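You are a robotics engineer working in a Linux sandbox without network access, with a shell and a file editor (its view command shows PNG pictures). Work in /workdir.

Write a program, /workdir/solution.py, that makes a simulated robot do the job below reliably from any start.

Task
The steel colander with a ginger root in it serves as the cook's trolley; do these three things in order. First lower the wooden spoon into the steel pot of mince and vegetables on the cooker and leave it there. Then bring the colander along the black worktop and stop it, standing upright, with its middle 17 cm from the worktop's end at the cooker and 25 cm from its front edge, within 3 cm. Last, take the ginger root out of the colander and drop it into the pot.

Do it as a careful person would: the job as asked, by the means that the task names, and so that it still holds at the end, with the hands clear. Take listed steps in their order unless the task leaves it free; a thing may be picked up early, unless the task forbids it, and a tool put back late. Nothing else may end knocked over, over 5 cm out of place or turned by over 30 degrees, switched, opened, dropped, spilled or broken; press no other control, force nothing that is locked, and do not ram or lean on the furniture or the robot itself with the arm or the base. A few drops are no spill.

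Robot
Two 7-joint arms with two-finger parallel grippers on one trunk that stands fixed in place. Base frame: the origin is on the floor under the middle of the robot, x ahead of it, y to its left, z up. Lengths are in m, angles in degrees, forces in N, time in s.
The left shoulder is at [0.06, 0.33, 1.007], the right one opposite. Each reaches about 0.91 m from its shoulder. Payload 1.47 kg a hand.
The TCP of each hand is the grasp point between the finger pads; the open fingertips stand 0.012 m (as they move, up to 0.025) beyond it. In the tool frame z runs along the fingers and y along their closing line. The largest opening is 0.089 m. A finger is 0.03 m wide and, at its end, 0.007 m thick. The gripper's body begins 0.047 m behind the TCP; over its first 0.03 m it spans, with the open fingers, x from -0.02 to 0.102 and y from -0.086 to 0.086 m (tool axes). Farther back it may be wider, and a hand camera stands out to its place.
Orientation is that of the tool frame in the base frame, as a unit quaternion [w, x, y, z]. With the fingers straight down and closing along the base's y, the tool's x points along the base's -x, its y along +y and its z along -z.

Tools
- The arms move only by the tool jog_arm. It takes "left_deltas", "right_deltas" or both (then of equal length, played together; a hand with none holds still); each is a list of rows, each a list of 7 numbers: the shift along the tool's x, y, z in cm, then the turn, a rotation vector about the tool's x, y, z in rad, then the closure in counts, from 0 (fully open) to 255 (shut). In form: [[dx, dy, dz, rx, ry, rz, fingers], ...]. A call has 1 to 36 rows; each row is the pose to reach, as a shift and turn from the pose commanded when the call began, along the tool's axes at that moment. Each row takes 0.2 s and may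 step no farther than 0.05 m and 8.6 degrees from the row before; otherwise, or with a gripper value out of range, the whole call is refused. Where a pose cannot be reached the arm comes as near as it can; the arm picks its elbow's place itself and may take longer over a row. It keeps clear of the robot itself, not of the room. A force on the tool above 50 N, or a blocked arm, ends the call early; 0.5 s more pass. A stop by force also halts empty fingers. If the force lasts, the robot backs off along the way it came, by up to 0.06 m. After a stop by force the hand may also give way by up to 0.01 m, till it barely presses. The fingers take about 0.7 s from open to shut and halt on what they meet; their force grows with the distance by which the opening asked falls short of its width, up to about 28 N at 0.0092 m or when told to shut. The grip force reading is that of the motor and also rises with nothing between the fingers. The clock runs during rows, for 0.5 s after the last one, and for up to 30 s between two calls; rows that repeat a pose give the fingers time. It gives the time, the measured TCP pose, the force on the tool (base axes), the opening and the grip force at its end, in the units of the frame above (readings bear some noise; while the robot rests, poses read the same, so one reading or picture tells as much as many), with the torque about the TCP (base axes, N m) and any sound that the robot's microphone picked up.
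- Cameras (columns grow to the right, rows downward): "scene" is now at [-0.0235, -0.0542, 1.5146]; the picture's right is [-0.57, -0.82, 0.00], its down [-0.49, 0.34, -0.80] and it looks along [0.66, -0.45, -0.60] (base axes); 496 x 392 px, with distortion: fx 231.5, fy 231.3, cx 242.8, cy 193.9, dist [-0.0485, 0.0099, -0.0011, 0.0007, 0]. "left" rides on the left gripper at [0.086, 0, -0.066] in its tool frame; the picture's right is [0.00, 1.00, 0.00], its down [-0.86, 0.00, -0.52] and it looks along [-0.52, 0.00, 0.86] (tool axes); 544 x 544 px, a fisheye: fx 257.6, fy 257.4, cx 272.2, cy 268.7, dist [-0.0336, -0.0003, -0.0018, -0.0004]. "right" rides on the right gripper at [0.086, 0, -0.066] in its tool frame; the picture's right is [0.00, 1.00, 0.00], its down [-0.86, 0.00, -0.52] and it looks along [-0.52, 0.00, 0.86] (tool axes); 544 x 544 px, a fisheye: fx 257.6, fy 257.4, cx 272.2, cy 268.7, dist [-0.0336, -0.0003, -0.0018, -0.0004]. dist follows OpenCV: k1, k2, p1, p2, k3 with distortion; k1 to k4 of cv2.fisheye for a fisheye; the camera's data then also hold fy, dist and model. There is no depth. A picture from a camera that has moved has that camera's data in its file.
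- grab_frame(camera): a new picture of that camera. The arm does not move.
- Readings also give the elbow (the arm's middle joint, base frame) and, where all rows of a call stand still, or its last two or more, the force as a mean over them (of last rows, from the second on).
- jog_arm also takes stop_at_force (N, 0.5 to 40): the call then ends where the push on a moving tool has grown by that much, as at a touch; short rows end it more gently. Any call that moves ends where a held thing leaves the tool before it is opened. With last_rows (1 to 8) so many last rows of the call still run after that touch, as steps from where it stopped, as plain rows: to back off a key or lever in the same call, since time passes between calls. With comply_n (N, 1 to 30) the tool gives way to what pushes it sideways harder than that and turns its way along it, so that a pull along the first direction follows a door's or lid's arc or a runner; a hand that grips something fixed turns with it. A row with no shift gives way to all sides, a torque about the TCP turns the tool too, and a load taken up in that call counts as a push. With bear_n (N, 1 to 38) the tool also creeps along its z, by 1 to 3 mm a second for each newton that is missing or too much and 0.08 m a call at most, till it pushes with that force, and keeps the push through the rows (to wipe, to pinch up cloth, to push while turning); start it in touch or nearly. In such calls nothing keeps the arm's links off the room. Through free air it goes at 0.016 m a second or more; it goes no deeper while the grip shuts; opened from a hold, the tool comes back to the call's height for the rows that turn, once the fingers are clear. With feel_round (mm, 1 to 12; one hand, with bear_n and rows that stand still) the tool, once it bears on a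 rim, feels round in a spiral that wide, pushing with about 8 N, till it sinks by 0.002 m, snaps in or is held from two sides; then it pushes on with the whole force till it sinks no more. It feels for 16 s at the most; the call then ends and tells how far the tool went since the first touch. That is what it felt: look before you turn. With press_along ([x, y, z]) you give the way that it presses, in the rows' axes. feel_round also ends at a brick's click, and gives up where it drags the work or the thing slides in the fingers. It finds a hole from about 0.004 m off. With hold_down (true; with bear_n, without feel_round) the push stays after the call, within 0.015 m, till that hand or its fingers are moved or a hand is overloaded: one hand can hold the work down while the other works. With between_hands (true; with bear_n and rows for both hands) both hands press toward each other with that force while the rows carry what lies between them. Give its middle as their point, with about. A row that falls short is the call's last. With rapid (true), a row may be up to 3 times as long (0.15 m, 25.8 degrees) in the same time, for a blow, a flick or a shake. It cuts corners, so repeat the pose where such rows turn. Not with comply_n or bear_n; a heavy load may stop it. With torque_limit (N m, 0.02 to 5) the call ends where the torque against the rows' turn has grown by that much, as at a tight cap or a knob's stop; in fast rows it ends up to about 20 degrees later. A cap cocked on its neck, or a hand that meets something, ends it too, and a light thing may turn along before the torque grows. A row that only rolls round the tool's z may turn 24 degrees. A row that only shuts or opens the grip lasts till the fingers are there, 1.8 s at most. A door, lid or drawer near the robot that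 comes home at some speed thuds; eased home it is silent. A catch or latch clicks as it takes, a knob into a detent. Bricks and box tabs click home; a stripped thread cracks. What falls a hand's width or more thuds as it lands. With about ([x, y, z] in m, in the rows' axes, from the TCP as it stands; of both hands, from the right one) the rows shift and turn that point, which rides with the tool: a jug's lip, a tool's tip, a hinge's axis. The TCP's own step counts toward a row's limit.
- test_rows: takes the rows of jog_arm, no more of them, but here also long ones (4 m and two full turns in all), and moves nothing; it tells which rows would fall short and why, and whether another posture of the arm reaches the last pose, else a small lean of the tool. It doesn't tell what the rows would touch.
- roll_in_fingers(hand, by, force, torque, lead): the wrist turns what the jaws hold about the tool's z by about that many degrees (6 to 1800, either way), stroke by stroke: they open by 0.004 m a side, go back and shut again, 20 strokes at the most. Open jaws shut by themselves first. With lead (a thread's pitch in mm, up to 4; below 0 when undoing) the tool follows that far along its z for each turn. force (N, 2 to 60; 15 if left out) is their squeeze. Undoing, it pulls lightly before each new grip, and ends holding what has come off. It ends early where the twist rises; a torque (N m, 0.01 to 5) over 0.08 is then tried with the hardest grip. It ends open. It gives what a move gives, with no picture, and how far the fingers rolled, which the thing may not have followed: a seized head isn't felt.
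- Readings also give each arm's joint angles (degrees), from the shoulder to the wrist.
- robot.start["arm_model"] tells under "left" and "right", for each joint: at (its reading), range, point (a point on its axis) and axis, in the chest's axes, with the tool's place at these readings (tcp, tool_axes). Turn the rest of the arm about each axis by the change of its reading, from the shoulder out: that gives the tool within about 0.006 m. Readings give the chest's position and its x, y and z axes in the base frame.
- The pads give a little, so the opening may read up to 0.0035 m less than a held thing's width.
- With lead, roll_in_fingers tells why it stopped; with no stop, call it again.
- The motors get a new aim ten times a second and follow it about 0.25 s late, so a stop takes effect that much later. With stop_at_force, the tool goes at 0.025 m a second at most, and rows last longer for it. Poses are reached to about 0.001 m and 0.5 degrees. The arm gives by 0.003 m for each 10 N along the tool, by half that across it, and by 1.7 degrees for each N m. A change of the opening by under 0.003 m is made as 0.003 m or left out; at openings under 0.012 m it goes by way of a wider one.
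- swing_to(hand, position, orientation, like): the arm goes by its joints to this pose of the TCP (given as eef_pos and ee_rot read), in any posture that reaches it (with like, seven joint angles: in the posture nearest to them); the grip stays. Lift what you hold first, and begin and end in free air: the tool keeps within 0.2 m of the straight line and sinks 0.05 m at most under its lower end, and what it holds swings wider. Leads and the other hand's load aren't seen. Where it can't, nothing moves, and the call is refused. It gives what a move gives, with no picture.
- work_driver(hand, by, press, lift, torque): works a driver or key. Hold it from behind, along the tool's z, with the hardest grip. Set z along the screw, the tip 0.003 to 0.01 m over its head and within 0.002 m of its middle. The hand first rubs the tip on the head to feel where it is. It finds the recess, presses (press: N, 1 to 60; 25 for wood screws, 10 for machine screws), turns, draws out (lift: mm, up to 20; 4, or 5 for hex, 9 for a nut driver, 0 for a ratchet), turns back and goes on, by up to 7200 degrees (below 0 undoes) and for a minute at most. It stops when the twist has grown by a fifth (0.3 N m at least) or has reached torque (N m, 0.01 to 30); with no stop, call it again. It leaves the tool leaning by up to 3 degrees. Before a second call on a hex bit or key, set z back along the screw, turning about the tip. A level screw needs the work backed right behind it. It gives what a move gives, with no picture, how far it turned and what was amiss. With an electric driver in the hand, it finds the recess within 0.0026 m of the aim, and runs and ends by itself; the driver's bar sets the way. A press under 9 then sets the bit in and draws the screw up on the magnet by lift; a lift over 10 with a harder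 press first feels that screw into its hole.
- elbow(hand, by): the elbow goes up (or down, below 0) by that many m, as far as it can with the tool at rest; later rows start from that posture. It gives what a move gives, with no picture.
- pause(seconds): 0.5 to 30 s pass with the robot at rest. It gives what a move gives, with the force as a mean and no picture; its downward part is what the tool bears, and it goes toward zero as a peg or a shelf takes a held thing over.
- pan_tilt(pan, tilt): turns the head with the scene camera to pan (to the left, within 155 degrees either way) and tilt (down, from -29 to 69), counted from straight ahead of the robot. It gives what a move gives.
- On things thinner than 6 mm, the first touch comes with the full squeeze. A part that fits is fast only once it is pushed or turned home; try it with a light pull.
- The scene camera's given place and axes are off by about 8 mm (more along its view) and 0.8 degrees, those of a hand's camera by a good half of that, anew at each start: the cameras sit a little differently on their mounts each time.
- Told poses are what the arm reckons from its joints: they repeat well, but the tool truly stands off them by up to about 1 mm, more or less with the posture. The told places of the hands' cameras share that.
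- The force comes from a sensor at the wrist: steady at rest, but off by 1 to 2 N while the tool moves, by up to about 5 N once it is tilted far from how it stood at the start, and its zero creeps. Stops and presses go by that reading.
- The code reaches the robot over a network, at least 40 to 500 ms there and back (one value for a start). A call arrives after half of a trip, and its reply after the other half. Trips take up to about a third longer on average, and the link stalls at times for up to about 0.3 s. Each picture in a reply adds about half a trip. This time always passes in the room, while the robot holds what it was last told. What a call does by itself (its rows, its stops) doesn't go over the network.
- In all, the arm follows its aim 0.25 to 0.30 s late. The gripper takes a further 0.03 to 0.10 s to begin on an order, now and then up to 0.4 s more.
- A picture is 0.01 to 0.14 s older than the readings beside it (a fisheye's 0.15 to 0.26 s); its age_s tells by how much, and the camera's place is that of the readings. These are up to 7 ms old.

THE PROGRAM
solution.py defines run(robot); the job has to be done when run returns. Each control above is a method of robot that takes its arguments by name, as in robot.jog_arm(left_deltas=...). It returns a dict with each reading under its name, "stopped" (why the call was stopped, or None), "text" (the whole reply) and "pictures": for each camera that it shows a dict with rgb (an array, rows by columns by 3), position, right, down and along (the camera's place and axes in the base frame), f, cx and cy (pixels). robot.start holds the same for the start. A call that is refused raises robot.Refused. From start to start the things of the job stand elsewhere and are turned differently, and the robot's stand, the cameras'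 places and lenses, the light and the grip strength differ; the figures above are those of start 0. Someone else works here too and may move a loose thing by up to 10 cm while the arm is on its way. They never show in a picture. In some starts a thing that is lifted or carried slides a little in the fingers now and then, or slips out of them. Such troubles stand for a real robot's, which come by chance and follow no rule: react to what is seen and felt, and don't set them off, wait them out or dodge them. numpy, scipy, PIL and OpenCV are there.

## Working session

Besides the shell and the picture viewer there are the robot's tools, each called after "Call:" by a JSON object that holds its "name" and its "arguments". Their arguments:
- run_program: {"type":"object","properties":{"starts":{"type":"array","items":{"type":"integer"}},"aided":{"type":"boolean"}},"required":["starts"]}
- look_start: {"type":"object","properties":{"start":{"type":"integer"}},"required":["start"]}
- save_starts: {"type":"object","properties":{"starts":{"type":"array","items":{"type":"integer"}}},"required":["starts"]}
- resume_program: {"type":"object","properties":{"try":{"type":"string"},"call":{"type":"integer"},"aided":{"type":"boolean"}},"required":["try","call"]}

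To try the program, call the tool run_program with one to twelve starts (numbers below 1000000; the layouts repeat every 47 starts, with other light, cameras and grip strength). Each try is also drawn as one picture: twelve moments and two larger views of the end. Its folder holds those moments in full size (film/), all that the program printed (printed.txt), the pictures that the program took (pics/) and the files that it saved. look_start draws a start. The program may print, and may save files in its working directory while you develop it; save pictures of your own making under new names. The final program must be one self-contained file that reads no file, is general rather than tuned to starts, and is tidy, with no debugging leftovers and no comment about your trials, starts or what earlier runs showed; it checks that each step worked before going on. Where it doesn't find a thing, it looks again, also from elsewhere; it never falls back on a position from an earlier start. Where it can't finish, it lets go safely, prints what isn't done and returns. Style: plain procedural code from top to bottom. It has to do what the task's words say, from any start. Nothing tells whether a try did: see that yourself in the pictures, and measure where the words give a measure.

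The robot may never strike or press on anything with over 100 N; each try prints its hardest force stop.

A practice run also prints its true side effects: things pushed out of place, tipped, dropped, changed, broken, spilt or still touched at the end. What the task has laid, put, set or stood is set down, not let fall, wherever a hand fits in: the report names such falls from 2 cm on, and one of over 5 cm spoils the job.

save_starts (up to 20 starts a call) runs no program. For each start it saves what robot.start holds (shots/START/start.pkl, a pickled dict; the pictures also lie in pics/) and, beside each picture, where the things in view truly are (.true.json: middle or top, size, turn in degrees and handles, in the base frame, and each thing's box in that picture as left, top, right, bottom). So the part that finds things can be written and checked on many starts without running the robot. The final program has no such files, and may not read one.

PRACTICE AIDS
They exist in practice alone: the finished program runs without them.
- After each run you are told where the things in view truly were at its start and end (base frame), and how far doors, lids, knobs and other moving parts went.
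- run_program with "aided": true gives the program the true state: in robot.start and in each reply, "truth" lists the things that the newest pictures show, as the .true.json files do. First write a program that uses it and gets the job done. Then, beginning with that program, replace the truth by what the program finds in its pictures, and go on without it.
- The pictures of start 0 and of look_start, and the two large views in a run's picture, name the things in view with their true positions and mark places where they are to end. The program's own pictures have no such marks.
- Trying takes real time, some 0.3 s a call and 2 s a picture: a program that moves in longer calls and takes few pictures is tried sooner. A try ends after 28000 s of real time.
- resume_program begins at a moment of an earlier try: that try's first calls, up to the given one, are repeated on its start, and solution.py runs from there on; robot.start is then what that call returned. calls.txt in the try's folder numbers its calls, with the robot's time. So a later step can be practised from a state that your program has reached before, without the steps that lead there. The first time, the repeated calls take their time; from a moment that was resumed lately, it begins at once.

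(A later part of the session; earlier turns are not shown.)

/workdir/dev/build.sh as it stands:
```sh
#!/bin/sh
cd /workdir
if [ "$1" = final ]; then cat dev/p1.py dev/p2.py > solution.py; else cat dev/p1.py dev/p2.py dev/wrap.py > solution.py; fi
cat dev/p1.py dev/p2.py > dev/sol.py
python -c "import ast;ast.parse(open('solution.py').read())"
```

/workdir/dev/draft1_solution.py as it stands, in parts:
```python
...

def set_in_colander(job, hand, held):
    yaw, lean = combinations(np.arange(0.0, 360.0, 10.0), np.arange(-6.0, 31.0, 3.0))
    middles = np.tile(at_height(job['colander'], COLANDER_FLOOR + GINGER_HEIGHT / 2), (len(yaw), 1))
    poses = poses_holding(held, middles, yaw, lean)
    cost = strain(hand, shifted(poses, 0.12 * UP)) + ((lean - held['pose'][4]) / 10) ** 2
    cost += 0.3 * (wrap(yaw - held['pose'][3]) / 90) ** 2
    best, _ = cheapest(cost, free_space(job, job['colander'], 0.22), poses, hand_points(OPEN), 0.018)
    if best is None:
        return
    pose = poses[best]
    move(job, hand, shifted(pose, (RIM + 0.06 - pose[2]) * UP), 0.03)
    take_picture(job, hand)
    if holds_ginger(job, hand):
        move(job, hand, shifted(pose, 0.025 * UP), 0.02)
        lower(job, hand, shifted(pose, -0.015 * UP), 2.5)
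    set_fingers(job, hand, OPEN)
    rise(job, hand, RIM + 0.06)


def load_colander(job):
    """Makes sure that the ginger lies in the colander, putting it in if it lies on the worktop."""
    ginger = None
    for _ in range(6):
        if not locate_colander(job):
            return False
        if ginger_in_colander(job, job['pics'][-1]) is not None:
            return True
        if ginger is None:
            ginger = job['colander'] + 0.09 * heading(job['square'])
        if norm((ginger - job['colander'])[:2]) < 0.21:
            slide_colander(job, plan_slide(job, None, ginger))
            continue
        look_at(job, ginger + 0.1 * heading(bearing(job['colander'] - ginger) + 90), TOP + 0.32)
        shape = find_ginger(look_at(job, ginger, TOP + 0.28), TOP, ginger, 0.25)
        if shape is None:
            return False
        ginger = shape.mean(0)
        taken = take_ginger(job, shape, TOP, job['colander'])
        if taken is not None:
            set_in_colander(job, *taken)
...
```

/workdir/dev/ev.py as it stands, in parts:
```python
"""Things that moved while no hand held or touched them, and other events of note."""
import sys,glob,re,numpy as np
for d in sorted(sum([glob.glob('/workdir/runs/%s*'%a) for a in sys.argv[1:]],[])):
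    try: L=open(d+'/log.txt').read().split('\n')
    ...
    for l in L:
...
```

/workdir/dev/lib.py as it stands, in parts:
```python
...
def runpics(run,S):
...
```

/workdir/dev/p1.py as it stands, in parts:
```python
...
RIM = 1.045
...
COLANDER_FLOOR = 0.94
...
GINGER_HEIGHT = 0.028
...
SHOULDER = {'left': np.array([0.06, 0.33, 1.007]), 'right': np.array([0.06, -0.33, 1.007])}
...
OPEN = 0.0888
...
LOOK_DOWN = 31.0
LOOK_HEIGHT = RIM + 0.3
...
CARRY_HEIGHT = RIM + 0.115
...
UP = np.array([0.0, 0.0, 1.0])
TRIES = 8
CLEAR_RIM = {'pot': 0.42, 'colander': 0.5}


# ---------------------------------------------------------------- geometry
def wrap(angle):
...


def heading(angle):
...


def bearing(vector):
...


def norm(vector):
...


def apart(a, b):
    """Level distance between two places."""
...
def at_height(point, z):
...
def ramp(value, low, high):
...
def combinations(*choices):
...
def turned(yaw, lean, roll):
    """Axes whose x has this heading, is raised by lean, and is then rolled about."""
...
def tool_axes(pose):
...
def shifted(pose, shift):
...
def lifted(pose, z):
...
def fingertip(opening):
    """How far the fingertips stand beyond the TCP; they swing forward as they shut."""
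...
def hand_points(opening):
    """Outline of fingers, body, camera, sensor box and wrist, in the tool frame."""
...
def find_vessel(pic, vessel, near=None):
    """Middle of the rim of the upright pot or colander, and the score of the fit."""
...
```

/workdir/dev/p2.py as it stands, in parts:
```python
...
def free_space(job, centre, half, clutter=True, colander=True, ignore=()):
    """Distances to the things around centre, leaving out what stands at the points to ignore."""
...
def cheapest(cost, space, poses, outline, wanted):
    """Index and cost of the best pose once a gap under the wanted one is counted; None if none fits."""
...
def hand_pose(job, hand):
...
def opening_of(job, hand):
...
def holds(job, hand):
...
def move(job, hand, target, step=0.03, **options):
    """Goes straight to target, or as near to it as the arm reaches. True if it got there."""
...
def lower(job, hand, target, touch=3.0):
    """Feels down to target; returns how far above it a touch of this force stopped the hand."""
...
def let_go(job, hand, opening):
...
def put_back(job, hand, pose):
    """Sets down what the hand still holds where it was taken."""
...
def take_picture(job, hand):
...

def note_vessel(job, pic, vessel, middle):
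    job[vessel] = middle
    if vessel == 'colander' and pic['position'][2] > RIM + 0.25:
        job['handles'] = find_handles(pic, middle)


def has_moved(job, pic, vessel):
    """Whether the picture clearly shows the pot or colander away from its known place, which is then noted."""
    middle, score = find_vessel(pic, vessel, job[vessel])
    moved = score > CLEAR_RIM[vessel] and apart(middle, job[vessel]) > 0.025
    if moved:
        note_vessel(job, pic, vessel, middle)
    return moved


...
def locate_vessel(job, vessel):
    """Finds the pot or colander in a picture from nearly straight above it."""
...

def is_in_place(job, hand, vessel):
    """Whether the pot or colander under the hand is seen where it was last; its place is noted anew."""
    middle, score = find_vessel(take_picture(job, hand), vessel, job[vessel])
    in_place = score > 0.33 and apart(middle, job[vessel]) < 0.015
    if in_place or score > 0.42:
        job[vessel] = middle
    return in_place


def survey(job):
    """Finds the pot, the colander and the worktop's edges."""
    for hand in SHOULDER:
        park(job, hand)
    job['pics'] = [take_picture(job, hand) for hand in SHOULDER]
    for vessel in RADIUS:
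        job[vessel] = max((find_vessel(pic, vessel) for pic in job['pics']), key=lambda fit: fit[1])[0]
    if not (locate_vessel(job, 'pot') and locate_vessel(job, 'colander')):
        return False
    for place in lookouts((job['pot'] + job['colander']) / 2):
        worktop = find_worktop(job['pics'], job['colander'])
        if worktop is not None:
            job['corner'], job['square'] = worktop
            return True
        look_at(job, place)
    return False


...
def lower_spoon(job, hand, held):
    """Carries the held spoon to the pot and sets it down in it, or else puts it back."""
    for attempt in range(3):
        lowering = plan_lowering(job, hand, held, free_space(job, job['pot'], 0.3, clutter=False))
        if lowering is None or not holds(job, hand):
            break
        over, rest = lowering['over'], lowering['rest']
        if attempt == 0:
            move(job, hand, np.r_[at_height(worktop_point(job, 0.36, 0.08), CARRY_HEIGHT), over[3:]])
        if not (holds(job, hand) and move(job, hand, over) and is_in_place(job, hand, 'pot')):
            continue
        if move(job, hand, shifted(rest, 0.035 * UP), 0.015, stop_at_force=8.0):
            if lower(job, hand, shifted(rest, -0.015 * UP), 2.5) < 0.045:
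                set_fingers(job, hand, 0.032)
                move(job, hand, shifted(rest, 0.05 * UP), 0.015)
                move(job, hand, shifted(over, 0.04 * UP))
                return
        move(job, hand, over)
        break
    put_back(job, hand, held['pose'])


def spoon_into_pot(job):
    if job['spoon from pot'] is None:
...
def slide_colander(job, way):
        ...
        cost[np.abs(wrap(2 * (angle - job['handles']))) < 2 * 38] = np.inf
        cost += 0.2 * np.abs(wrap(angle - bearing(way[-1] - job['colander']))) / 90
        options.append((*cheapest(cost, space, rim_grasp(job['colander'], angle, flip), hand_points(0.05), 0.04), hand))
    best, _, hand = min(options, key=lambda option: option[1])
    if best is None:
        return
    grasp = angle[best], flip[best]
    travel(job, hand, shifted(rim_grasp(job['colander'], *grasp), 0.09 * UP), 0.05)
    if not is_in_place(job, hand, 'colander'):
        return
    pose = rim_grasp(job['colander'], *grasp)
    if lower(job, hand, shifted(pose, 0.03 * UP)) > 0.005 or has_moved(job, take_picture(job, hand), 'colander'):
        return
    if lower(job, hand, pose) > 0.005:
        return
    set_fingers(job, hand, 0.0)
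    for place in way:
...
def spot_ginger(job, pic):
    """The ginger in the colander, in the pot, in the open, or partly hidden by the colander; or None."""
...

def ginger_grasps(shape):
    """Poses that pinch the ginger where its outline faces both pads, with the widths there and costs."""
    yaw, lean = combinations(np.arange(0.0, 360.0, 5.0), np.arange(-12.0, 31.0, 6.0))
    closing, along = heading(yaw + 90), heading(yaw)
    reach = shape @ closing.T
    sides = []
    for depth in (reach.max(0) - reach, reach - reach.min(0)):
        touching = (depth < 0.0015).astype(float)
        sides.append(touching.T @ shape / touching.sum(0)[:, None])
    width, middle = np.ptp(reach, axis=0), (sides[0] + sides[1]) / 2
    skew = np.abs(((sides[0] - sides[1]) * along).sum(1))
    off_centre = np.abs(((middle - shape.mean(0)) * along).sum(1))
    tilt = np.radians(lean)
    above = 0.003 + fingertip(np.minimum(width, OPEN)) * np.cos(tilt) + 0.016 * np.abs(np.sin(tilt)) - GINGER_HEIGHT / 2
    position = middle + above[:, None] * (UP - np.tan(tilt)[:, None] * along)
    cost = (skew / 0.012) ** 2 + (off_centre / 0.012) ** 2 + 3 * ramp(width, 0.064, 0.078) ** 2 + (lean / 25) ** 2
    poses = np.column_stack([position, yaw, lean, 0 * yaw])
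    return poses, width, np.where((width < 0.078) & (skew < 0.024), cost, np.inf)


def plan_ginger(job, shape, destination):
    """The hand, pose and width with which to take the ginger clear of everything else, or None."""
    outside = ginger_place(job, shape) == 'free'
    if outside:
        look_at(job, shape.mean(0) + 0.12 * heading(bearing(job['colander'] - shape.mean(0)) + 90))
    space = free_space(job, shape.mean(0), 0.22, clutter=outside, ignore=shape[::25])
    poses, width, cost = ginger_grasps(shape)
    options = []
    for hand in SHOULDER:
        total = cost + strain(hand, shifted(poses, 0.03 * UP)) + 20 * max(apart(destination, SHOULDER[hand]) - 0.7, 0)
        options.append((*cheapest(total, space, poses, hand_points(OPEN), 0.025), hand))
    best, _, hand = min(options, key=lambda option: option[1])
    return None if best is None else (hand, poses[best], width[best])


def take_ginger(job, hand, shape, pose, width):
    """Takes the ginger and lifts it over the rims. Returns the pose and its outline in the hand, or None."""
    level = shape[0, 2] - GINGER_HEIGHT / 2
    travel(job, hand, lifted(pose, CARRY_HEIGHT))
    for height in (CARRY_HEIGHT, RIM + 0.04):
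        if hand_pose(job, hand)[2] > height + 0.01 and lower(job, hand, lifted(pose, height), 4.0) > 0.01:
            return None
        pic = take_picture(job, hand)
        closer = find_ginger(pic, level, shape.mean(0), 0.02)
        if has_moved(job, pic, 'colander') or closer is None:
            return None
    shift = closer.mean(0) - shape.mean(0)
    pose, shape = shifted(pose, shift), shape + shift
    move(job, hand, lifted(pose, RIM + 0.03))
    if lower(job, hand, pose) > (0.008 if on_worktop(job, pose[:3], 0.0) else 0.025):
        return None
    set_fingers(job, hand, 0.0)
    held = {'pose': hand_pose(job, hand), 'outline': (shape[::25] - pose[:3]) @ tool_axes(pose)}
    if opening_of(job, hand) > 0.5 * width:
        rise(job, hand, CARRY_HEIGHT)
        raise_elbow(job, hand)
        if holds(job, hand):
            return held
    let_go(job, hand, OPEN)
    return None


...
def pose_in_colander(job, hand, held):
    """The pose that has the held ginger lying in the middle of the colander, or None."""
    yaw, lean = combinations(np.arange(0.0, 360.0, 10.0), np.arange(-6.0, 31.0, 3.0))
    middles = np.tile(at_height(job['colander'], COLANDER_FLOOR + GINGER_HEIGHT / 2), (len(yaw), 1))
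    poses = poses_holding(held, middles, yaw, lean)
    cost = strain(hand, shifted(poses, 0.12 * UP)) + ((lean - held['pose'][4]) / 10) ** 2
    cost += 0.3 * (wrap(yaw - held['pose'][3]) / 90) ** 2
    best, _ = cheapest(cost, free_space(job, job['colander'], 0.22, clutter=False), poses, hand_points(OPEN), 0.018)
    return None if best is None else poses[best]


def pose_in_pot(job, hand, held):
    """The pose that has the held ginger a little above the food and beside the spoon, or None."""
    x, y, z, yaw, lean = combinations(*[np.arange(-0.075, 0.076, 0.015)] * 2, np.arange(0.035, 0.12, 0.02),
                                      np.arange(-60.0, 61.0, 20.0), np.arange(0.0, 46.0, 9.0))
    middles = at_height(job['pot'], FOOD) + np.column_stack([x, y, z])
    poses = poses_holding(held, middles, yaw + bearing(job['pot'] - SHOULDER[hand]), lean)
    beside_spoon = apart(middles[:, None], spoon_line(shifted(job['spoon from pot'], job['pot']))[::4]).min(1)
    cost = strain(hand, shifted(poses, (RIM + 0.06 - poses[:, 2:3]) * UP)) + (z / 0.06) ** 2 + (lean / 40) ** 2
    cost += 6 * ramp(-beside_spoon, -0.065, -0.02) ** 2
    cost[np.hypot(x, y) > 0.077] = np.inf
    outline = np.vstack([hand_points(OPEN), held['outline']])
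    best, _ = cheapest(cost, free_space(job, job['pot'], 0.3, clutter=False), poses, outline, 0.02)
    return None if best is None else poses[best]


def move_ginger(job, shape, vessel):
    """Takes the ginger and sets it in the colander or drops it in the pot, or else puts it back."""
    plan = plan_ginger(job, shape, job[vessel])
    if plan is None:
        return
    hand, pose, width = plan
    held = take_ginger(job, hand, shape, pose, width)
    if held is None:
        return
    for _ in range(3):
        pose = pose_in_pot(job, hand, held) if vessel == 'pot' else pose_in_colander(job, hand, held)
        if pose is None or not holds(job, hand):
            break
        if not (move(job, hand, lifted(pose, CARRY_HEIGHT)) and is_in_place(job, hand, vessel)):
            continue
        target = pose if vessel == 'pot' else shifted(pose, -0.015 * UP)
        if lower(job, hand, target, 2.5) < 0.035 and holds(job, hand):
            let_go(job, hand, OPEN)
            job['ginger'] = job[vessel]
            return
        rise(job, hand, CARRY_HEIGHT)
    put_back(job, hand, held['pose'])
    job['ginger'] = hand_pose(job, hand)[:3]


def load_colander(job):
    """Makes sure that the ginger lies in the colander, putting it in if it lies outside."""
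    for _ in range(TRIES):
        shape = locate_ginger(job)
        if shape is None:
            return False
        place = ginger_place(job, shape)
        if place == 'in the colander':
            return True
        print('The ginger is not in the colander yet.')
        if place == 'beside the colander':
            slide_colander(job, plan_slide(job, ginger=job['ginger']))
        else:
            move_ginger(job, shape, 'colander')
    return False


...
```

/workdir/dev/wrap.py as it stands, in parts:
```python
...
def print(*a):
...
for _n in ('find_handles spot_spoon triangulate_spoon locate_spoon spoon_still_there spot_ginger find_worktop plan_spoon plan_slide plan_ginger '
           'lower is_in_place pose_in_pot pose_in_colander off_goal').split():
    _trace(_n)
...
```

```bash
cd /workdir/dev; python - <<'EOF'
s=open('p2.py').read()
a=s.index("def ginger_grasps("); b=s.index("def plan_ginger(")
s=s[:a]+'''def ginger_pinches(shape):
    """Rows of middle, heading, width and cost for the strips of the ginger that the pads could pinch."""
    centre, pinches = shape.mean(0), []
    for yaw, offset in zip(*combinations(np.arange(0.0, 360.0, 7.5), np.arange(-0.03, 0.031, 0.005))):
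        along, across = (shape - centre) @ heading(yaw) - offset, (shape - centre) @ heading(yaw + 90)
        under, nearby = np.abs(along) < 0.011, across[np.abs(along) < 0.021]
        if under.sum() < 150 or np.ptp(nearby) > 0.078:
            continue
        low, high, width = across[under].min(), across[under].max(), np.ptp(nearby)
        skew = along[under & (across > high - 0.0015)].mean() - along[under & (across < low + 0.0015)].mean()
        cost = (skew / 0.012) ** 2 + (offset / 0.012) ** 2 + ((width - high + low) / 0.004) ** 2
        middle = centre + offset * heading(yaw) + (nearby.min() + width / 2) * heading(yaw + 90)
        pinches.append([*middle, yaw, width, cost + 3 * ramp(width, 0.064, 0.078) ** 2])
    return np.array(pinches).reshape(-1, 6)


def ginger_grasps(shape):
    """Poses for these pinches, also leaning, higher or to one side, with the widths and costs."""
    pinches = ginger_pinches(shape)
    index, lean, higher, aside = combinations(np.arange(len(pinches)), np.arange(-12.0, 31.0, 6.0),
                                              [0.0, 0.004, 0.008, 0.012], [-1.0, -0.5, 0.0, 0.5, 1.0])
    middle, (yaw, width, cost), tilt = pinches[index, :3], pinches[index, 3:].T, np.radians(lean)
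    above = 0.003 + higher + fingertip(width) * np.cos(tilt) + 0.016 * np.abs(np.sin(tilt)) - GINGER_HEIGHT / 2
    position = middle + above[:, None] * (UP - np.tan(tilt)[:, None] * heading(yaw))
    position += (aside * ((OPEN - width) / 2 - 0.005))[:, None] * heading(yaw + 90)
    cost = cost + (lean / 25) ** 2 + (higher / 0.004) ** 2 + 2 * aside ** 2
    return np.column_stack([position, yaw, lean, 0 * yaw]), width, cost


'''+s[b:]
s=s.replace('''    held = {'pose': hand_pose(job, hand), 'outline': (shape[::25] - pose[:3]) @ tool_axes(pose)}
''','''    outline = (shape[::25] - pose[:3]) @ tool_axes(pose)
    between_pads = outline[np.abs(outline[:, 0]) < 0.02, 1]
    outline[:, 1] -= (between_pads.min() + between_pads.max()) / 2
    held = {'pose': hand_pose(job, hand), 'outline': outline, 'release': min(opening_of(job, hand) + 0.025, OPEN)}
''')
s=s.replace('''    yaw, lean = combinations(np.arange(0.0, 360.0, 10.0), np.arange(-6.0, 31.0, 3.0))
    middles = np.tile(at_height(job['colander'], COLANDER_FLOOR + GINGER_HEIGHT / 2), (len(yaw), 1))
''','''    x, y, yaw, lean = combinations(*[[-0.012, 0.0, 0.012]] * 2, np.arange(0.0, 360.0, 10.0), np.arange(-12.0, 31.0, 3.0))
    middles = at_height(job['colander'], COLANDER_FLOOR + GINGER_HEIGHT / 2) + np.column_stack([x, y, 0 * x])
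''')
s=s.replace('''    cost += 0.3 * (wrap(yaw - held['pose'][3]) / 90) ** 2
    best, _ = cheapest(cost, free_space(job, job['colander'], 0.22, clutter=False), poses, hand_points(OPEN), 0.018)
''','''    cost += 0.3 * (wrap(yaw - held['pose'][3]) / 90) ** 2 + (np.hypot(x, y) / 0.006) ** 2
    space = free_space(job, job['colander'], 0.22, clutter=False)
    best, _ = cheapest(cost, space, poses, hand_points(held['release']), 0.018)
''')
s=s.replace("np.vstack([hand_points(OPEN), held['outline']])","np.vstack([hand_points(held['release']), held['outline']])")
a=s.index("def move_ginger("); b=s.index("def load_colander(")
s=s[:a]+'''def set_in_colander(job, hand, held):
    for _ in range(3):
        pose = pose_in_colander(job, hand, held)
        if pose is None or not holds(job, hand):
            return False
        if move(job, hand, lifted(pose, CARRY_HEIGHT)) and colander_in_place(job, hand):
            return lower(job, hand, shifted(pose, -0.015 * UP), 2.5) < 0.035
    return False


def hold_in_pot(job, hand, held):
    yaw = bearing(job['pot'] - SHOULDER[hand])
    move(job, hand, np.r_[at_height(job['pot'] - 0.22 * heading(yaw), CARRY_HEIGHT + 0.02), yaw, LOOK_DOWN, 0.0])
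    has_moved(job, take_picture(job, hand), 'pot')
    pose = pose_in_pot(job, hand, held)
    if pose is None or not holds(job, hand):
        return False
    return move(job, hand, lifted(pose, CARRY_HEIGHT)) and lower(job, hand, pose, 2.5) < 0.035


def move_ginger(job, shape, vessel):
    """Takes the ginger and sets it in the colander or drops it in the pot, or else puts it back."""
    plan = plan_ginger(job, shape, job[vessel])
    if plan is None:
        return
    hand, pose, width = plan
    held = take_ginger(job, hand, shape, pose, width)
    if held is None:
        return
    if hold_in_pot(job, hand, held) if vessel == 'pot' else set_in_colander(job, hand, held):
        let_go(job, hand, held['release'])
        job['ginger'] = job[vessel]
    else:
        put_back(job, hand, held['pose'])
        job['ginger'] = hand_pose(job, hand)[:3]
        locate_vessel(job, vessel)


'''+s[b:]
a=s.index("def is_in_place("); b=s.index("def survey(")
s=s[:a]+'''def colander_in_place(job, hand):
    """Whether the colander under the hand is seen where it was last; its place is noted anew."""
    middle, score = find_vessel(take_picture(job, hand), 'colander', job['colander'])
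    in_place = score > 0.33 and apart(middle, job['colander']) < 0.015
    if in_place or score > 0.42:
        job['colander'] = middle
    return in_place


'''+s[b:]
s=s.replace("is_in_place(job, hand, 'colander')","colander_in_place(job, hand)")
s=s.replace("""        if not (holds(job, hand) and move(job, hand, over) and is_in_place(job, hand, 'pot')):
""","""        if not (holds(job, hand) and move(job, hand, over)) or has_moved(job, take_picture(job, hand), 'pot'):
""")
s=s.replace("""    put_back(job, hand, held['pose'])


def spoon_into_pot""","""    put_back(job, hand, held['pose'])


def spoon_into_pot""")
s=s.replace("apart(middle, job[vessel]) > 0.025\n    if moved:\n","apart(middle, job[vessel]) > CLEAR_SHIFT[vessel]\n    if moved or score > CLEAR_RIM[vessel] and is_above(pic, middle):\n")
s=s.replace('''def note_vessel(job, pic, vessel, middle):
    job[vessel] = middle
    if vessel == 'colander' and pic['position'][2] > RIM + 0.25:
''','''def is_above(pic, point):
    return pic['position'][2] > LOOK_HEIGHT - 0.02 and apart(pic['position'], point) < 0.12


def note_vessel(job, pic, vessel, middle):
    job[vessel] = middle
    if vessel == 'colander' and pic['position'][2] > LOOK_HEIGHT - 0.02:
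''')
s=s.replace('"""Whether the picture clearly shows the pot or colander away from its known place, which is then noted."""','"""Whether the picture shows the pot or colander away from its known place, which is kept up to date."""')
open('p2.py','w').write(s)
s=open('p1.py').read()
s=s.replace("CLEAR_RIM = {'pot': 0.42, 'colander': 0.5}\n","CLEAR_RIM = {'pot': 0.42, 'colander': 0.5}\nCLEAR_SHIFT = {'pot': 0.035, 'colander': 0.025}\n")
open('p1.py','w').write(s)
w=open('wrap.py').read().replace("lower is_in_place","lower colander_in_place"); open('wrap.py','w').write(w)
EOF
sh build.sh; cat > t15.py <<'EOF'
import time
import sol as S
from sol import *
from lib import runpics
P=runpics('016_start25',S)
col=np.array([.43,-.463,1.045])
job=dict(corner=np.array([.18,-.3,.92]),square=0.,pics=[],colander=col,handles=96.,pot=np.array([.704,-.113,1.045])); job['spoon from pot']=None
sh=spot_ginger(job,P[-1]); print(sh.mean(0)); t=time.time(); print(plan_ginger(job,sh,job['pot']),time.time()-t)
rng=np.random.default_rng(0)
for r in (0,.01,.02,.03,.04,.05):
    o=[]
    for k in range(8):
        q=(sh-sh.mean(0))@turned(rng.uniform(0,360),0.,0.)+at_height(col,sh[0,2])+r*heading(rng.uniform(0,360))
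        pl=plan_ginger(job,q,job['pot'])
        if pl is None: o.append('None'); continue
        d=pl[1][:3]-q.mean(0); o.append('a%.0f s%.0f z%.0f l%.0f w%.0f'%(1000*d@heading(pl[1][3]),1000*d@heading(pl[1][3]+90),1000*pl[1][2]-940,pl[1][4],pl[2]*1000))
    print(r,' | '.join(o),flush=True)
EOF
time python t15.py
```

```text
[ 0.40844714 -0.4442531   0.954     ]
('right', array([  0.40284194,  -0.45468096,   0.968498  ,   7.5       ,
       -12.        ,   0.        ]), np.float64(0.06958443116477339)) 1.3450045585632324
0 a-1 s1 z24 l6 w66 | a-1 s-1 z24 l6 w66 | a-1 s0 z24 l6 w65 | a3 s1 z25 l12 w67 | a3 s1 z25 l12 w66 | a-1 s0 z24 l6 w66 | a3 s1 z25 l12 w67 | a-1 s0 z24 l6 w65
0.01 a-1 s4 z24 l6 w66 | a-4 s2 z24 l-6 w65 | a-2 s-1 z25 l12 w66 | a4 s5 z24 l6 w65 | a4 s-3 z24 l6 w66 | a-2 s3 z25 l12 w66 | a4 s1 z28 l6 w65 | a4 s1 z24 l6 w67
0.02 a-0 s-4 z30 l18 w68 | a1 s-6 z26 l18 w68 | a-0 s7 z30 l18 w70 | a6 s-1 z23 l-6 w68 | a2 s-4 z29 l12 w68 | a3 s-7 z25 l12 w68 | a-9 s1 z26 l18 w68 | a1 s6 z24 l-6 w68
0.03 a7 s-9 z31 l24 w67 | a-15 s-5 z30 l18 w70 | a5 s4 z31 l18 w65 | a-2 s4 z30 l24 w71 | a-10 s4 z30 l18 w68 | a-15 s2 z30 l18 w68 | a-11 s1 z27 l24 w66 | a-14 s1 z27 l18 w65
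0.04 a-20 s-4 z30 l18 w69 | a-13 s-1 z31 l24 w66 | a-2 s4 z31 l24 w69 | a-13 s0 z31 l24 w65 | a3 s10 z35 l30 w70 | a26 s8 z27 l-6 w71 | a-13 s1 z31 l24 w66 | a1 s7 z34 l24 w71
0.05 a18 s-7 z29 l-12 w68 | a-31 s4 z27 l24 w66 | a-18 s-1 z31 l24 w66 | a-18 s1 z31 l24 w66 | a-5 s-10 z39 l30 w69 | a-34 s-2 z27 l18 w64 | a-35 s-0 z31 l18 w64 | a-30 s-10 z29 l18 w71
real	0m54.443s
user	0m53.147s
sys	0m1.211s
```

Call:
{"name": "run_program", "arguments": {"starts": [7,20,22,25,27,28,29,30], "aided": true}}

```text
start 7: the program ran to its end; ended at 316 s after 124 calls; force stops 0; side effects: none; picture: runs/017_start7/film.png
truly, at the start (base frame, m): wooden spoon middle [0.435, -0.314, 0.926], turned -21.0 degrees; steel pot middle [0.754, -0.063, 0.991], turned -150.0 degrees; colander middle [0.38, -0.58, 0.982], turned -90.0 degrees; black worktop top [0.59, -1.06, 0.92], turned -90.0 degrees; ginger root middle [0.47, -0.58, 0.934], turned -90.0 degrees; medium burner cap middle [0.492, -0.069, 0.919], turned -90.0 degrees; jar lid middle [0.555, -0.625, 1.02], turned -130.0 degrees; garlic paste jar middle [0.555, -0.625, 0.971], turned -130.0 degrees; lid middle [0.555, -0.78, 1.187], turned -120.0 degrees; back right burner knob middle [0.323, -0.095, 0.828], turned to 0.0 degrees (shut 0.0, open 170.0); pan support middle [0.615, -0.072, 0.918], turned -90.0 degrees; front right burner knob middle [0.323, -0.17, 0.828], turned to 0.0 degrees (shut 0.0, open 170.0)
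truly, at the end (base frame, m): wooden spoon middle [0.699, -0.017, 1.025], turned -62.0 degrees; steel pot middle [0.754, -0.063, 0.991], turned -150.0 degrees; colander middle [0.477, -0.415, 0.982], turned -90.0 degrees; black worktop top [0.59, -1.06, 0.92], turned -90.0 degrees; ginger root middle [0.785, -0.026, 0.985], turned -12.0 degrees; jar lid middle [0.555, -0.625, 1.02], turned -130.0 degrees; small burner cap middle [0.492, 0.217, 0.919], turned -90.0 degrees
truly, parts that move: back right burner knob turns from 0 (shut) to 170 (open) degrees: 0 at the start, 0 to 0 on the way, 0 at the end; front right burner knob turns from 0 (shut) to 170 (open) degrees: 0 at the start, 0 to 0 on the way, 0 at the end; top drawer slides from 0 (shut) to 475 (open) mm: 0 at the start, 0 to 0 on the way, 0 at the end; second drawer slides from 0 (shut) to 475 (open) mm: 0 at the start, 0 to 0 on the way, 0 at the end; socket switch turns from -7 (shut) to 7 (open) degrees: -7 at the start, -7 to -7 on the way, -7 at the end; third drawer slides from 0 (shut) to 475 (open) mm: 0 at the start, 0 to 0 on the way, 0 at the end; second socket switch turns from -7 (shut) to 7 (open) degrees: 7 at the start, 7 to 7 on the way, 7 at the end; oven temperature knob turns from 0 (shut) to 270 (open) degrees: 0 at the start, 0 to 0 on the way, 0 at the end

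start 20: the program ran to its end; ended at 388 s after 166 calls; force stops 0; side effects: none; picture: runs/017_start20/film.png
truly, at the start (base frame, m): wooden spoon middle [0.383, -0.346, 0.926], turned 168.0 degrees; steel pot middle [0.754, -0.113, 0.991], turned -150.0 degrees; colander middle [0.38, -0.63, 0.982], turned -90.0 degrees; black worktop top [0.59, -1.11, 0.92], turned -90.0 degrees; ginger root middle [0.47, -0.63, 0.934], turned -90.0 degrees; medium burner cap middle [0.492, -0.119, 0.919], turned -90.0 degrees; small burner cap middle [0.492, 0.167, 0.919], turned -90.0 degrees; oven temperature knob middle [0.323, 0.068, 0.828], turned to 0.0 degrees (shut 0.0, open 270.0); back right burner knob middle [0.323, -0.145, 0.828], turned to 0.0 degrees (shut 0.0, open 170.0); pan support middle [0.614, -0.122, 0.918], turned -90.0 degrees
truly, at the end (base frame, m): wooden spoon middle [0.76, -0.183, 1.027], turned 112.0 degrees; steel pot middle [0.754, -0.113, 0.991], turned -150.0 degrees; colander middle [0.481, -0.465, 0.982], turned -69.0 degrees; black worktop top [0.59, -1.11, 0.92], turned -90.0 degrees; ginger root middle [0.799, -0.076, 0.988], turned -13.0 degrees
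truly, parts that move: oven temperature knob turns from 0 (shut) to 270 (open) degrees: 0 at the start, 0 to 0 on the way, 0 at the end; back right burner knob turns from 0 (shut) to 170 (open) degrees: 0 at the start, 0 to 0 on the way, 0 at the end; back left burner knob turns from 0 (shut) to 170 (open) degrees: 0 at the start, 0 to 0 on the way, 0 at the end; front right burner knob turns from 0 (shut) to 170 (open) degrees: 0 at the start, 0 to 0 on the way, 0 at the end; top drawer slides from 0 (shut) to 475 (open) mm: 0 at the start, 0 to 0 on the way, 0 at the end; second drawer slides from 0 (shut) to 475 (open) mm: 0 at the start, 0 to 0 on the way, 0 at the end; third drawer slides from 0 (shut) to 475 (open) mm: 0 at the start, 0 to 0 on the way, 0 at the end

start 22: the program ran to its end; ended at 287 s after 123 calls; force stops 0; side effects: none; picture: runs/017_start22/film.png
truly, at the start (base frame, m): wooden spoon middle [0.589, -0.351, 0.926], turned -11.0 degrees; steel pot middle [0.754, -0.113, 0.991], turned -150.0 degrees; colander middle [0.38, -0.63, 0.982], turned -90.0 degrees; ginger root middle [0.47, -0.63, 0.934], turned -90.0 degrees; medium burner cap middle [0.492, -0.119, 0.919], turned -90.0 degrees; back right burner knob middle [0.323, -0.145, 0.828], turned to 0.0 degrees (shut 0.0, open 170.0); small burner cap middle [0.492, 0.167, 0.919], turned -90.0 degrees; oven temperature knob middle [0.323, 0.068, 0.828], turned to 0.0 degrees (shut 0.0, open 270.0); pan support middle [0.614, -0.122, 0.918], turned -90.0 degrees; front right burner knob middle [0.323, -0.22, 0.828], turned to 0.0 degrees (shut 0.0, open 170.0)
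truly, at the end (base frame, m): wooden spoon middle [0.7, -0.062, 1.027], turned -63.0 degrees; steel pot middle [0.754, -0.113, 0.991], turned -150.0 degrees; colander middle [0.483, -0.461, 0.982], turned -89.0 degrees; black worktop top [0.59, -1.11, 0.92], turned -90.0 degrees; ginger root middle [0.789, -0.079, 0.987], turned 9.0 degrees
truly, parts that move: back right burner knob turns from 0 (shut) to 170 (open) degrees: 0 at the start, 0 to 0 on the way, 0 at the end; oven temperature knob turns from 0 (shut) to 270 (open) degrees: 0 at the start, 0 to 0 on the way, 0 at the end; front right burner knob turns from 0 (shut) to 170 (open) degrees: 0 at the start, 0 to 0 on the way, 0 at the end; back left burner knob turns from 0 (shut) to 170 (open) degrees: 0 at the start, 0 to 0 on the way, 0 at the end; top drawer slides from 0 (shut) to 475 (open) mm: 0 at the start, 0 to 0 on the way, 0 at the end; second drawer slides from 0 (shut) to 475 (open) mm: 0 at the start, 0 to 0 on the way, 0 at the end

start 25: the program ran to its end; ended at 383 s after 179 calls; force stops 0; side effects: none; picture: runs/017_start25/film.png
truly, at the start (base frame, m): wooden spoon middle [0.396, -0.342, 0.926], turned -179.0 degrees; steel pot middle [0.704, -0.113, 0.991], turned -150.0 degrees; colander middle [0.33, -0.63, 0.982], turned -90.0 degrees; ginger root middle [0.42, -0.63, 0.934], turned -90.0 degrees; medium burner cap middle [0.442, -0.119, 0.919], turned -90.0 degrees; small burner cap middle [0.442, 0.167, 0.919], turned -90.0 degrees; pan support middle [0.565, -0.122, 0.918], turned -90.0 degrees
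truly, at the end (base frame, m): wooden spoon middle [0.707, -0.191, 1.031], turned 110.0 degrees; steel pot middle [0.704, -0.113, 0.991], turned -150.0 degrees; colander middle [0.428, -0.461, 0.982], turned -70.0 degrees; ginger root middle [0.773, -0.092, 0.992], turned -154.0 degrees; jar lid middle [0.505, -0.675, 1.02], turned -130.0 degrees; small burner cap middle [0.442, 0.167, 0.919], turned -90.0 degrees
truly, parts that move: front right burner knob turns from 0 (shut) to 170 (open) degrees: 0 at the start, 0 to 0 on the way, 0 at the end; back right burner knob turns from 0 (shut) to 170 (open) degrees: 0 at the start, 0 to 0 on the way, 0 at the end; second drawer slides from 0 (shut) to 475 (open) mm: 0 at the start, 0 to 0 on the way, 0 at the end; oven temperature knob turns from 0 (shut) to 270 (open) degrees: 0 at the start, 0 to 0 on the way, 0 at the end; socket switch turns from -7 (shut) to 7 (open) degrees: -7 at the start, -7 to -7 on the way, -7 at the end; third drawer slides from 0 (shut) to 475 (open) mm: 0 at the start, 0 to 0 on the way, 0 at the end; second socket switch turns from -7 (shut) to 7 (open) degrees: 7 at the start, 7 to 7 on the way, 7 at the end
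#97 t205 rise<take_ginger<move_ginger r [0.426, -0.637, 1.033] [-67, 6, 0] J[-32, -5, -6, 112, -4, 67, 30] el1.30 F[0.0, 0.0, -0.4] w0.0000 STOP stopped in row 5 (right hand): the held thing left the tool; the commanded pose is now the measured one
#148 t315 rise<take_ginger<move_ginger r [0.424, -0.462, 1.071] [-90, 12, 0] J[-32, -22, 16, 122, -6, 75, 74] el1.30 F[-0.1, 0.2, -0.3] w0.0000 STOP stopped in row 5 (right hand): the held thing left the tool; the commanded pose is now the measured one

start 27: the program ran to its end; ended at 348 s after 149 calls; force stops 0; side effects: none; picture: runs/017_start27/film.png
truly, at the start (base frame, m): wooden spoon middle [0.659, -0.312, 0.926], turned -167.0 degrees; steel pot middle [0.754, -0.063, 0.991], turned -150.0 degrees; colander middle [0.38, -0.58, 0.982], turned -90.0 degrees; black worktop top [0.59, -1.06, 0.92], turned -90.0 degrees; ginger root middle [0.47, -0.58, 0.934], turned -90.0 degrees; medium burner cap middle [0.492, -0.069, 0.919], turned -90.0 degrees; back right burner knob middle [0.323, -0.095, 0.828], turned to 0.0 degrees (shut 0.0, open 170.0); front right burner knob middle [0.323, -0.17, 0.828], turned to 0.0 degrees (shut 0.0, open 170.0); pan support middle [0.615, -0.072, 0.918], turned -90.0 degrees; oven temperature knob middle [0.323, 0.118, 0.828], turned to 0.0 degrees (shut 0.0, open 270.0)
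truly, at the end (base frame, m): wooden spoon middle [0.778, -0.101, 1.019], turned 114.0 degrees; steel pot middle [0.754, -0.063, 0.991], turned -150.0 degrees; colander middle [0.486, -0.416, 0.982], turned -76.0 degrees; black worktop top [0.59, -1.06, 0.92], turned -90.0 degrees; ginger root middle [0.698, -0.057, 0.99], turned -165.0 degrees; jar lid middle [0.555, -0.625, 1.02], turned -130.0 degrees; small burner cap middle [0.492, 0.217, 0.919], turned -90.0 degrees
truly, parts that move: back right burner knob turns from 0 (shut) to 170 (open) degrees: 0 at the start, 0 to 0 on the way, 0 at the end; front right burner knob turns from 0 (shut) to 170 (open) degrees: 0 at the start, 0 to 0 on the way, 0 at the end; oven temperature knob turns from 0 (shut) to 270 (open) degrees: 0 at the start, 0 to 0 on the way, 0 at the end; socket switch turns from -7 (shut) to 7 (open) degrees: -7 at the start, -7 to -7 on the way, -7 at the end; top drawer slides from 0 (shut) to 475 (open) mm: 0 at the start, 0 to 0 on the way, 0 at the end; second drawer slides from 0 (shut) to 475 (open) mm: 0 at the start, 0 to 0 on the way, 0 at the end

start 28: the program ran to its end; ended at 309 s after 124 calls; force stops 0; side effects: none; picture: runs/017_start28/film.png
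truly, at the start (base frame, m): wooden spoon middle [0.336, -0.32, 0.926], turned -168.0 degrees; steel pot middle [0.704, -0.063, 0.991], turned -150.0 degrees; colander middle [0.33, -0.58, 0.982], turned -90.0 degrees; ginger root middle [0.42, -0.58, 0.934], turned -90.0 degrees; medium burner cap middle [0.442, -0.069, 0.919], turned -90.0 degrees; pan support middle [0.565, -0.072, 0.918], turned -90.0 degrees; jar lid middle [0.505, -0.625, 1.02], turned -130.0 degrees; back right burner knob middle [0.273, -0.095, 0.828], turned to 0.0 degrees (shut 0.0, open 170.0); front right burner knob middle [0.273, -0.17, 0.828], turned to 0.0 degrees (shut 0.0, open 170.0)
truly, at the end (base frame, m): wooden spoon middle [0.727, -0.104, 1.02], turned 113.0 degrees; steel pot middle [0.704, -0.063, 0.991], turned -150.0 degrees; colander middle [0.437, -0.416, 0.982], turned -89.0 degrees; black worktop top [0.54, -1.06, 0.92], turned -90.0 degrees; ginger root middle [0.651, -0.072, 0.988], turned -161.0 degrees; jar lid middle [0.505, -0.625, 1.02], turned -130.0 degrees; small burner cap middle [0.442, 0.217, 0.919], turned -90.0 degrees; garlic paste jar middle [0.505, -0.625, 0.971], turned -130.0 degrees
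truly, parts that move: back right burner knob turns from 0 (shut) to 170 (open) degrees: 0 at the start, 0 to 0 on the way, 0 at the end; front right burner knob turns from 0 (shut) to 170 (open) degrees: 0 at the start, 0 to 0 on the way, 0 at the end; top drawer slides from 0 (shut) to 475 (open) mm: 0 at the start, 0 to 0 on the way, 0 at the end; second drawer slides from 0 (shut) to 475 (open) mm: 0 at the start, 0 to 0 on the way, 0 at the end; cooker switch turns from -9 (shut) to 9 (open) degrees: 9 at the start, 9 to 9 on the way, 9 at the end

start 29: the program ran to its end; ended at 340 s after 158 calls; force stops 0; side effects: none; picture: runs/017_start29/film.png
truly, at the start (base frame, m): wooden spoon middle [0.325, -0.299, 0.926], turned -17.0 degrees; steel pot middle [0.704, -0.063, 0.991], turned -150.0 degrees; colander middle [0.33, -0.58, 0.982], turned -90.0 degrees; black worktop top [0.54, -1.06, 0.92], turned -90.0 degrees; ginger root middle [0.42, -0.58, 0.934], turned -90.0 degrees; medium burner cap middle [0.442, -0.069, 0.919], turned -90.0 degrees; pan support middle [0.565, -0.072, 0.918], turned -90.0 degrees; back right burner knob middle [0.273, -0.095, 0.828], turned to 0.0 degrees (shut 0.0, open 170.0); small burner cap middle [0.442, 0.217, 0.919], turned -90.0 degrees; front right burner knob middle [0.273, -0.17, 0.828], turned to 0.0 degrees (shut 0.0, open 170.0); oven temperature knob middle [0.273, 0.118, 0.828], turned to 0.0 degrees (shut 0.0, open 270.0)
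truly, at the end (base frame, m): wooden spoon middle [0.678, -0.013, 1.027], turned -63.0 degrees; steel pot middle [0.704, -0.063, 0.991], turned -150.0 degrees; colander middle [0.436, -0.419, 0.982], turned -89.0 degrees; black worktop top [0.54, -1.06, 0.92], turned -90.0 degrees; ginger root middle [0.653, -0.085, 0.988], turned 166.0 degrees; jar lid middle [0.505, -0.625, 1.02], turned -130.0 degrees; small burner cap middle [0.442, 0.217, 0.919], turned -90.0 degrees; garlic paste jar middle [0.505, -0.625, 0.971], turned -130.0 degrees
truly, parts that move: back right burner knob turns from 0 (shut) to 170 (open) degrees: 0 at the start, 0 to 0 on the way, 0 at the end; front right burner knob turns from 0 (shut) to 170 (open) degrees: 0 at the start, 0 to 0 on the way, 0 at the end; oven temperature knob turns from 0 (shut) to 270 (open) degrees: 0 at the start, 0 to 0 on the way, 0 at the end; top drawer slides from 0 (shut) to 475 (open) mm: 0 at the start, 0 to 0 on the way, 0 at the end; second drawer slides from 0 (shut) to 475 (open) mm: 0 at the start, 0 to 0 on the way, 0 at the end
#25 t59 rise<lift_spoon<spoon_into_pot r [0.314, -0.295, 1.04] [-17, 0, 0] J[-10, -46, 12, 142, 9, 84, 14] el1.25 F[-0.3, -0.3, -0.2] w0.0000 STOP stopped in row 5 (right hand): the held thing left the tool; the commanded pose is now the measured one
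#88 t192 rise<take_ginger<move_ginger r [0.423, -0.579, 1.046] [-75, 12, 0] J[-31, -14, 1, 122, -9, 65, 48] el1.30 F[0.0, -0.1, -0.3] w0.0000 STOP stopped in row 5 (right hand): the held thing left the tool; the commanded pose is now the measured one

start 30: the program ran to its end; ended at 299 s after 132 calls; force stops 0; side effects: none; picture: runs/017_start30/film.png
truly, at the start (base frame, m): wooden spoon middle [0.633, -0.3, 0.926], turned -175.0 degrees; steel pot middle [0.754, -0.063, 0.991], turned -150.0 degrees; colander middle [0.38, -0.58, 0.982], turned -90.0 degrees; black worktop top [0.59, -1.06, 0.92], turned -90.0 degrees; ginger root middle [0.47, -0.58, 0.934], turned -90.0 degrees; medium burner cap middle [0.492, -0.069, 0.919], turned -90.0 degrees; back right burner knob middle [0.323, -0.095, 0.828], turned to 0.0 degrees (shut 0.0, open 170.0); small burner cap middle [0.492, 0.217, 0.919], turned -90.0 degrees
truly, at the end (base frame, m): wooden spoon middle [0.76, -0.148, 1.034], turned 111.0 degrees; steel pot middle [0.754, -0.063, 0.991], turned -150.0 degrees; colander middle [0.478, -0.424, 0.982], turned -85.0 degrees; black worktop top [0.59, -1.06, 0.92], turned -90.0 degrees; ginger root middle [0.797, -0.029, 0.989], turned 39.0 degrees; jar lid middle [0.555, -0.625, 1.02], turned -130.0 degrees; small burner cap middle [0.492, 0.217, 0.919], turned -90.0 degrees
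truly, parts that move: back right burner knob turns from 0 (shut) to 170 (open) degrees: 0 at the start, 0 to 0 on the way, 0 at the end; top drawer slides from 0 (shut) to 475 (open) mm: 0 at the start, 0 to 0 on the way, 0 at the end; front right burner knob turns from 0 (shut) to 170 (open) degrees: 0 at the start, 0 to 0 on the way, 0 at the end; second drawer slides from 0 (shut) to 475 (open) mm: 0 at the start, 0 to 0 on the way, 0 at the end; cooker switch turns from -9 (shut) to 9 (open) degrees: 9 at the start, 9 to 9 on the way, 9 at the end
```

```bash
cd /workdir/dev; cp p1.py p1_v3.py; cp p2.py p2_v3.py; cat > ev2.py <<'EOF'
"""Per run: pot nudges, largest colander tilt, unplanned touches, repeats, forces, lowest elbow."""
import sys,glob,re,numpy as np,collections
for d in sorted(sum([glob.glob('/workdir/runs/%s*'%a) for a in sys.argv[1:]],[])):
    L=open(d+'/log.txt').read().split('\n'); pot=[];tilt=0;el=9;F=0;C=collections.Counter();touch=[];call='';sp=[];gg=[]
    for l in L:
        if l.startswith('#') and ' PIC ' not in l and 'REFUSED' not in l:
            call=l; el=min(el,float(re.search(r' el(\S+)',l)[1])); F=max(F,np.linalg.norm(eval(re.search(r' F(\[.*?\])',l)[1])))
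            who=l.split()[2]
            if 'changed by as' in l and not re.match('lower<(take_spoon|lower_spoon|set_in_col)',who): touch.append(l.split()[0]+who.split('<')[0]+'<'+who.split('<')[1])
        m=re.match(r'\s+TRUE (.*?) (\[.*?\]) (\S+) (\S+) (\[.*\])',l)
        if m and m[1]=='steel pot': pot.append(eval(m[2]))
        if m and m[1]=='colander': tilt=max(tilt,float(m[4]))
        if m and m[1]=='wooden spoon' and 'set_fingers<lower_spoon' in call: sp.append((prev,eval(m[2])[2]))
        if m and m[1]=='wooden spoon': prev=eval(m[2])[2]
        m=re.match(r'\s+> (plan_spoon|plan_slide|plan_ginger|spot_ginger) (None)?',l)
        if m: C[m[1][5:]+('X' if m[2] else '')+('s' if m[1][0]=='s' else '')]+=1
    print(d.split('/')[-1],'pot moved %.0f'%(1000*np.ptp(pot,axis=0).max()) if pot else '','tilt',tilt,'el',el,'F %.0f'%F,dict(C),'spoon drop',[round(1000*(a-b)) for a,b in sp],touch)
EOF
python ev2.py 015 017; python ev.py 017 | grep -v "let_go<move_ginger" | cut -c1-200
```

```text
015_start11 pot moved 0 tilt 0 el 1.22 F 5 {'spoon': 1, 'gingerXs': 2, 'gingers': 6, 'slide': 2, 'ginger': 2} spoon drop [1] ['#86lower<move_ginger']
015_start13 pot moved 0 tilt 0 el 1.2 F 6 {'spoon': 1, 'gingerXs': 4, 'gingers': 8, 'slide': 2, 'ginger': 4} spoon drop [0] ['#138lower<put_back', '#296lower<put_back', '#335lower<move_ginger']
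015_start17 pot moved 0 tilt 0 el 1.2 F 3 {'spoon': 1, 'gingerXs': 2, 'gingers': 6, 'slide': 2, 'ginger': 2} spoon drop [0] ['#92lower<move_ginger']
015_start19 pot moved 0 tilt 0 el 1.22 F 4 {'spoon': 2, 'gingerXs': 2, 'gingers': 6, 'slide': 2, 'ginger': 2} spoon drop [0] ['#102lower<move_ginger']
015_start2 pot moved 0 tilt 0 el 1.16 F 6 {'spoon': 1, 'gingerXs': 2, 'gingers': 8, 'slide': 2, 'ginger': 3} spoon drop [0] ['#124lower<move_ginger']
015_start7 pot moved 0 tilt 0 el 1.23 F 2 {'spoon': 8} spoon drop [] []
017_start20 pot moved 0 tilt 0 el 1.2 F 5 {'spoon': 1, 'gingerXs': 4, 'gingers': 12, 'slide': 3, 'ginger': 4} spoon drop [1] ['#67lower<take_ginger', '#100lower<take_ginger']
017_start22 pot moved 0 tilt 2.0 el 1.2 F 6 {'spoon': 1, 'gingerXs': 2, 'gingers': 6, 'slide': 2, 'ginger': 2} spoon drop [2] []
017_start25 pot moved 0 tilt 0 el 1.21 F 6 {'spoon': 1, 'gingerXs': 2, 'gingers': 12, 'slide': 3, 'ginger': 5} spoon drop [0] ['#68lower<take_ginger']
017_start27 pot moved 0 tilt 0 el 1.2 F 6 {'spoon': 1, 'gingerXs': 2, 'gingers': 10, 'slide': 3, 'ginger': 3} spoon drop [7] ['#66lower<take_ginger']
017_start28 pot moved 0 tilt 0 el 1.2 F 5 {'spoon': 1, 'gingerXs': 2, 'gingers': 6, 'slide': 2, 'ginger': 2} spoon drop [5] []
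017_start29 pot moved 0 tilt 0 el 1.21 F 4 {'spoon': 2, 'gingerXs': 2, 'gingers': 8, 'slide': 2, 'ginger': 3} spoon drop [-1] []
017_start30 pot moved 0 tilt 1.0 el 1.2 F 3 {'spoon': 1, 'gingerXs': 2, 'gingers': 8, 'slide': 2, 'ginger': 3} spoon drop [0] ['#65lower<take_ginger']
017_start7 pot moved 0 tilt 0 el 1.2 F 6 {'spoon': 1, 'gingerXs': 2, 'gingers': 6, 'slide': 2, 'ginger': 2} spoon drop [1] []
017_start20
   colander [0.351, -0.437, 0.982] -> [0.39, -0.503, 0.983] yaw -81.0 tilt 0  at #64 t156 lower<take_ginger<move_ginger r [0.48, -0.638, 1.084] [-75, 0, 0]
   colander [0.39, -0.503, 0.983] -> [0.403, -0.523, 0.982] yaw -81.0 tilt 0  at #64 t156 lower<take_ginger<move_ginger r [0.48, -0.638, 1.084] [-75, 0, 0]
017_start22
017_start25
   colander [0.299, -0.435, 0.982] -> [0.343, -0.466, 0.982] yaw -79.0 tilt 0  at #65 t141 lower<take_ginger<move_ginger r [0.423, -0.628, 1.085] [-75, 6, 0]
    #97 t205 rise<take_ginger<move_ginger r [0.426, -0.637, 1.033] [-67, 6, 0] F[0.0, 0.0, -0.4] w0.0000 STOP stopped in row 5 (right hand): the held thing left the tool; the commanded pose is n
    #148 t315 rise<take_ginger<move_ginger r [0.424, -0.462, 1.071] [-90, 12, 0] F[-0.1, 0.2, -0.3] w0.0000 STOP stopped in row 5 (right hand): the held thing left the tool; the commanded pose i
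017_start27
   wooden spoon [0.784, -0.126, 1.029] -> [0.778, -0.108, 1.022] yaw 113.0 tilt 22  at #31 t76 set_fingers<lower_spoon<spoon_into_pot r [0.77, -0.117, 1.042] [-70, 25, 30]
   colander [0.35, -0.388, 0.982] -> [0.401, -0.414, 0.982] yaw -80.0 tilt 0  at #63 t151 lower<take_ginger<move_ginger r [0.483, -0.585, 1.086] [-75, 6, 0]
017_start28
017_start29
    #25 t59 rise<lift_spoon<spoon_into_pot r [0.314, -0.295, 1.04] [-17, 0, 0] F[-0.3, -0.3, -0.2] w0.0000 STOP stopped in row 5 (right hand): the held thing left the tool; the commanded pose is
    #88 t192 rise<take_ginger<move_ginger r [0.423, -0.579, 1.046] [-75, 12, 0] F[0.0, -0.1, -0.3] w0.0000 STOP stopped in row 5 (right hand): the held thing left the tool; the commanded pose is
017_start30
   ginger root [0.47, -0.58, 0.934] -> [0.502, -0.534, 0.935] yaw -85.0 tilt 6  at #65 t146 lower<take_ginger<move_ginger r [0.465, -0.579, 0.956] [-83, 6, 0]
017_start7
```

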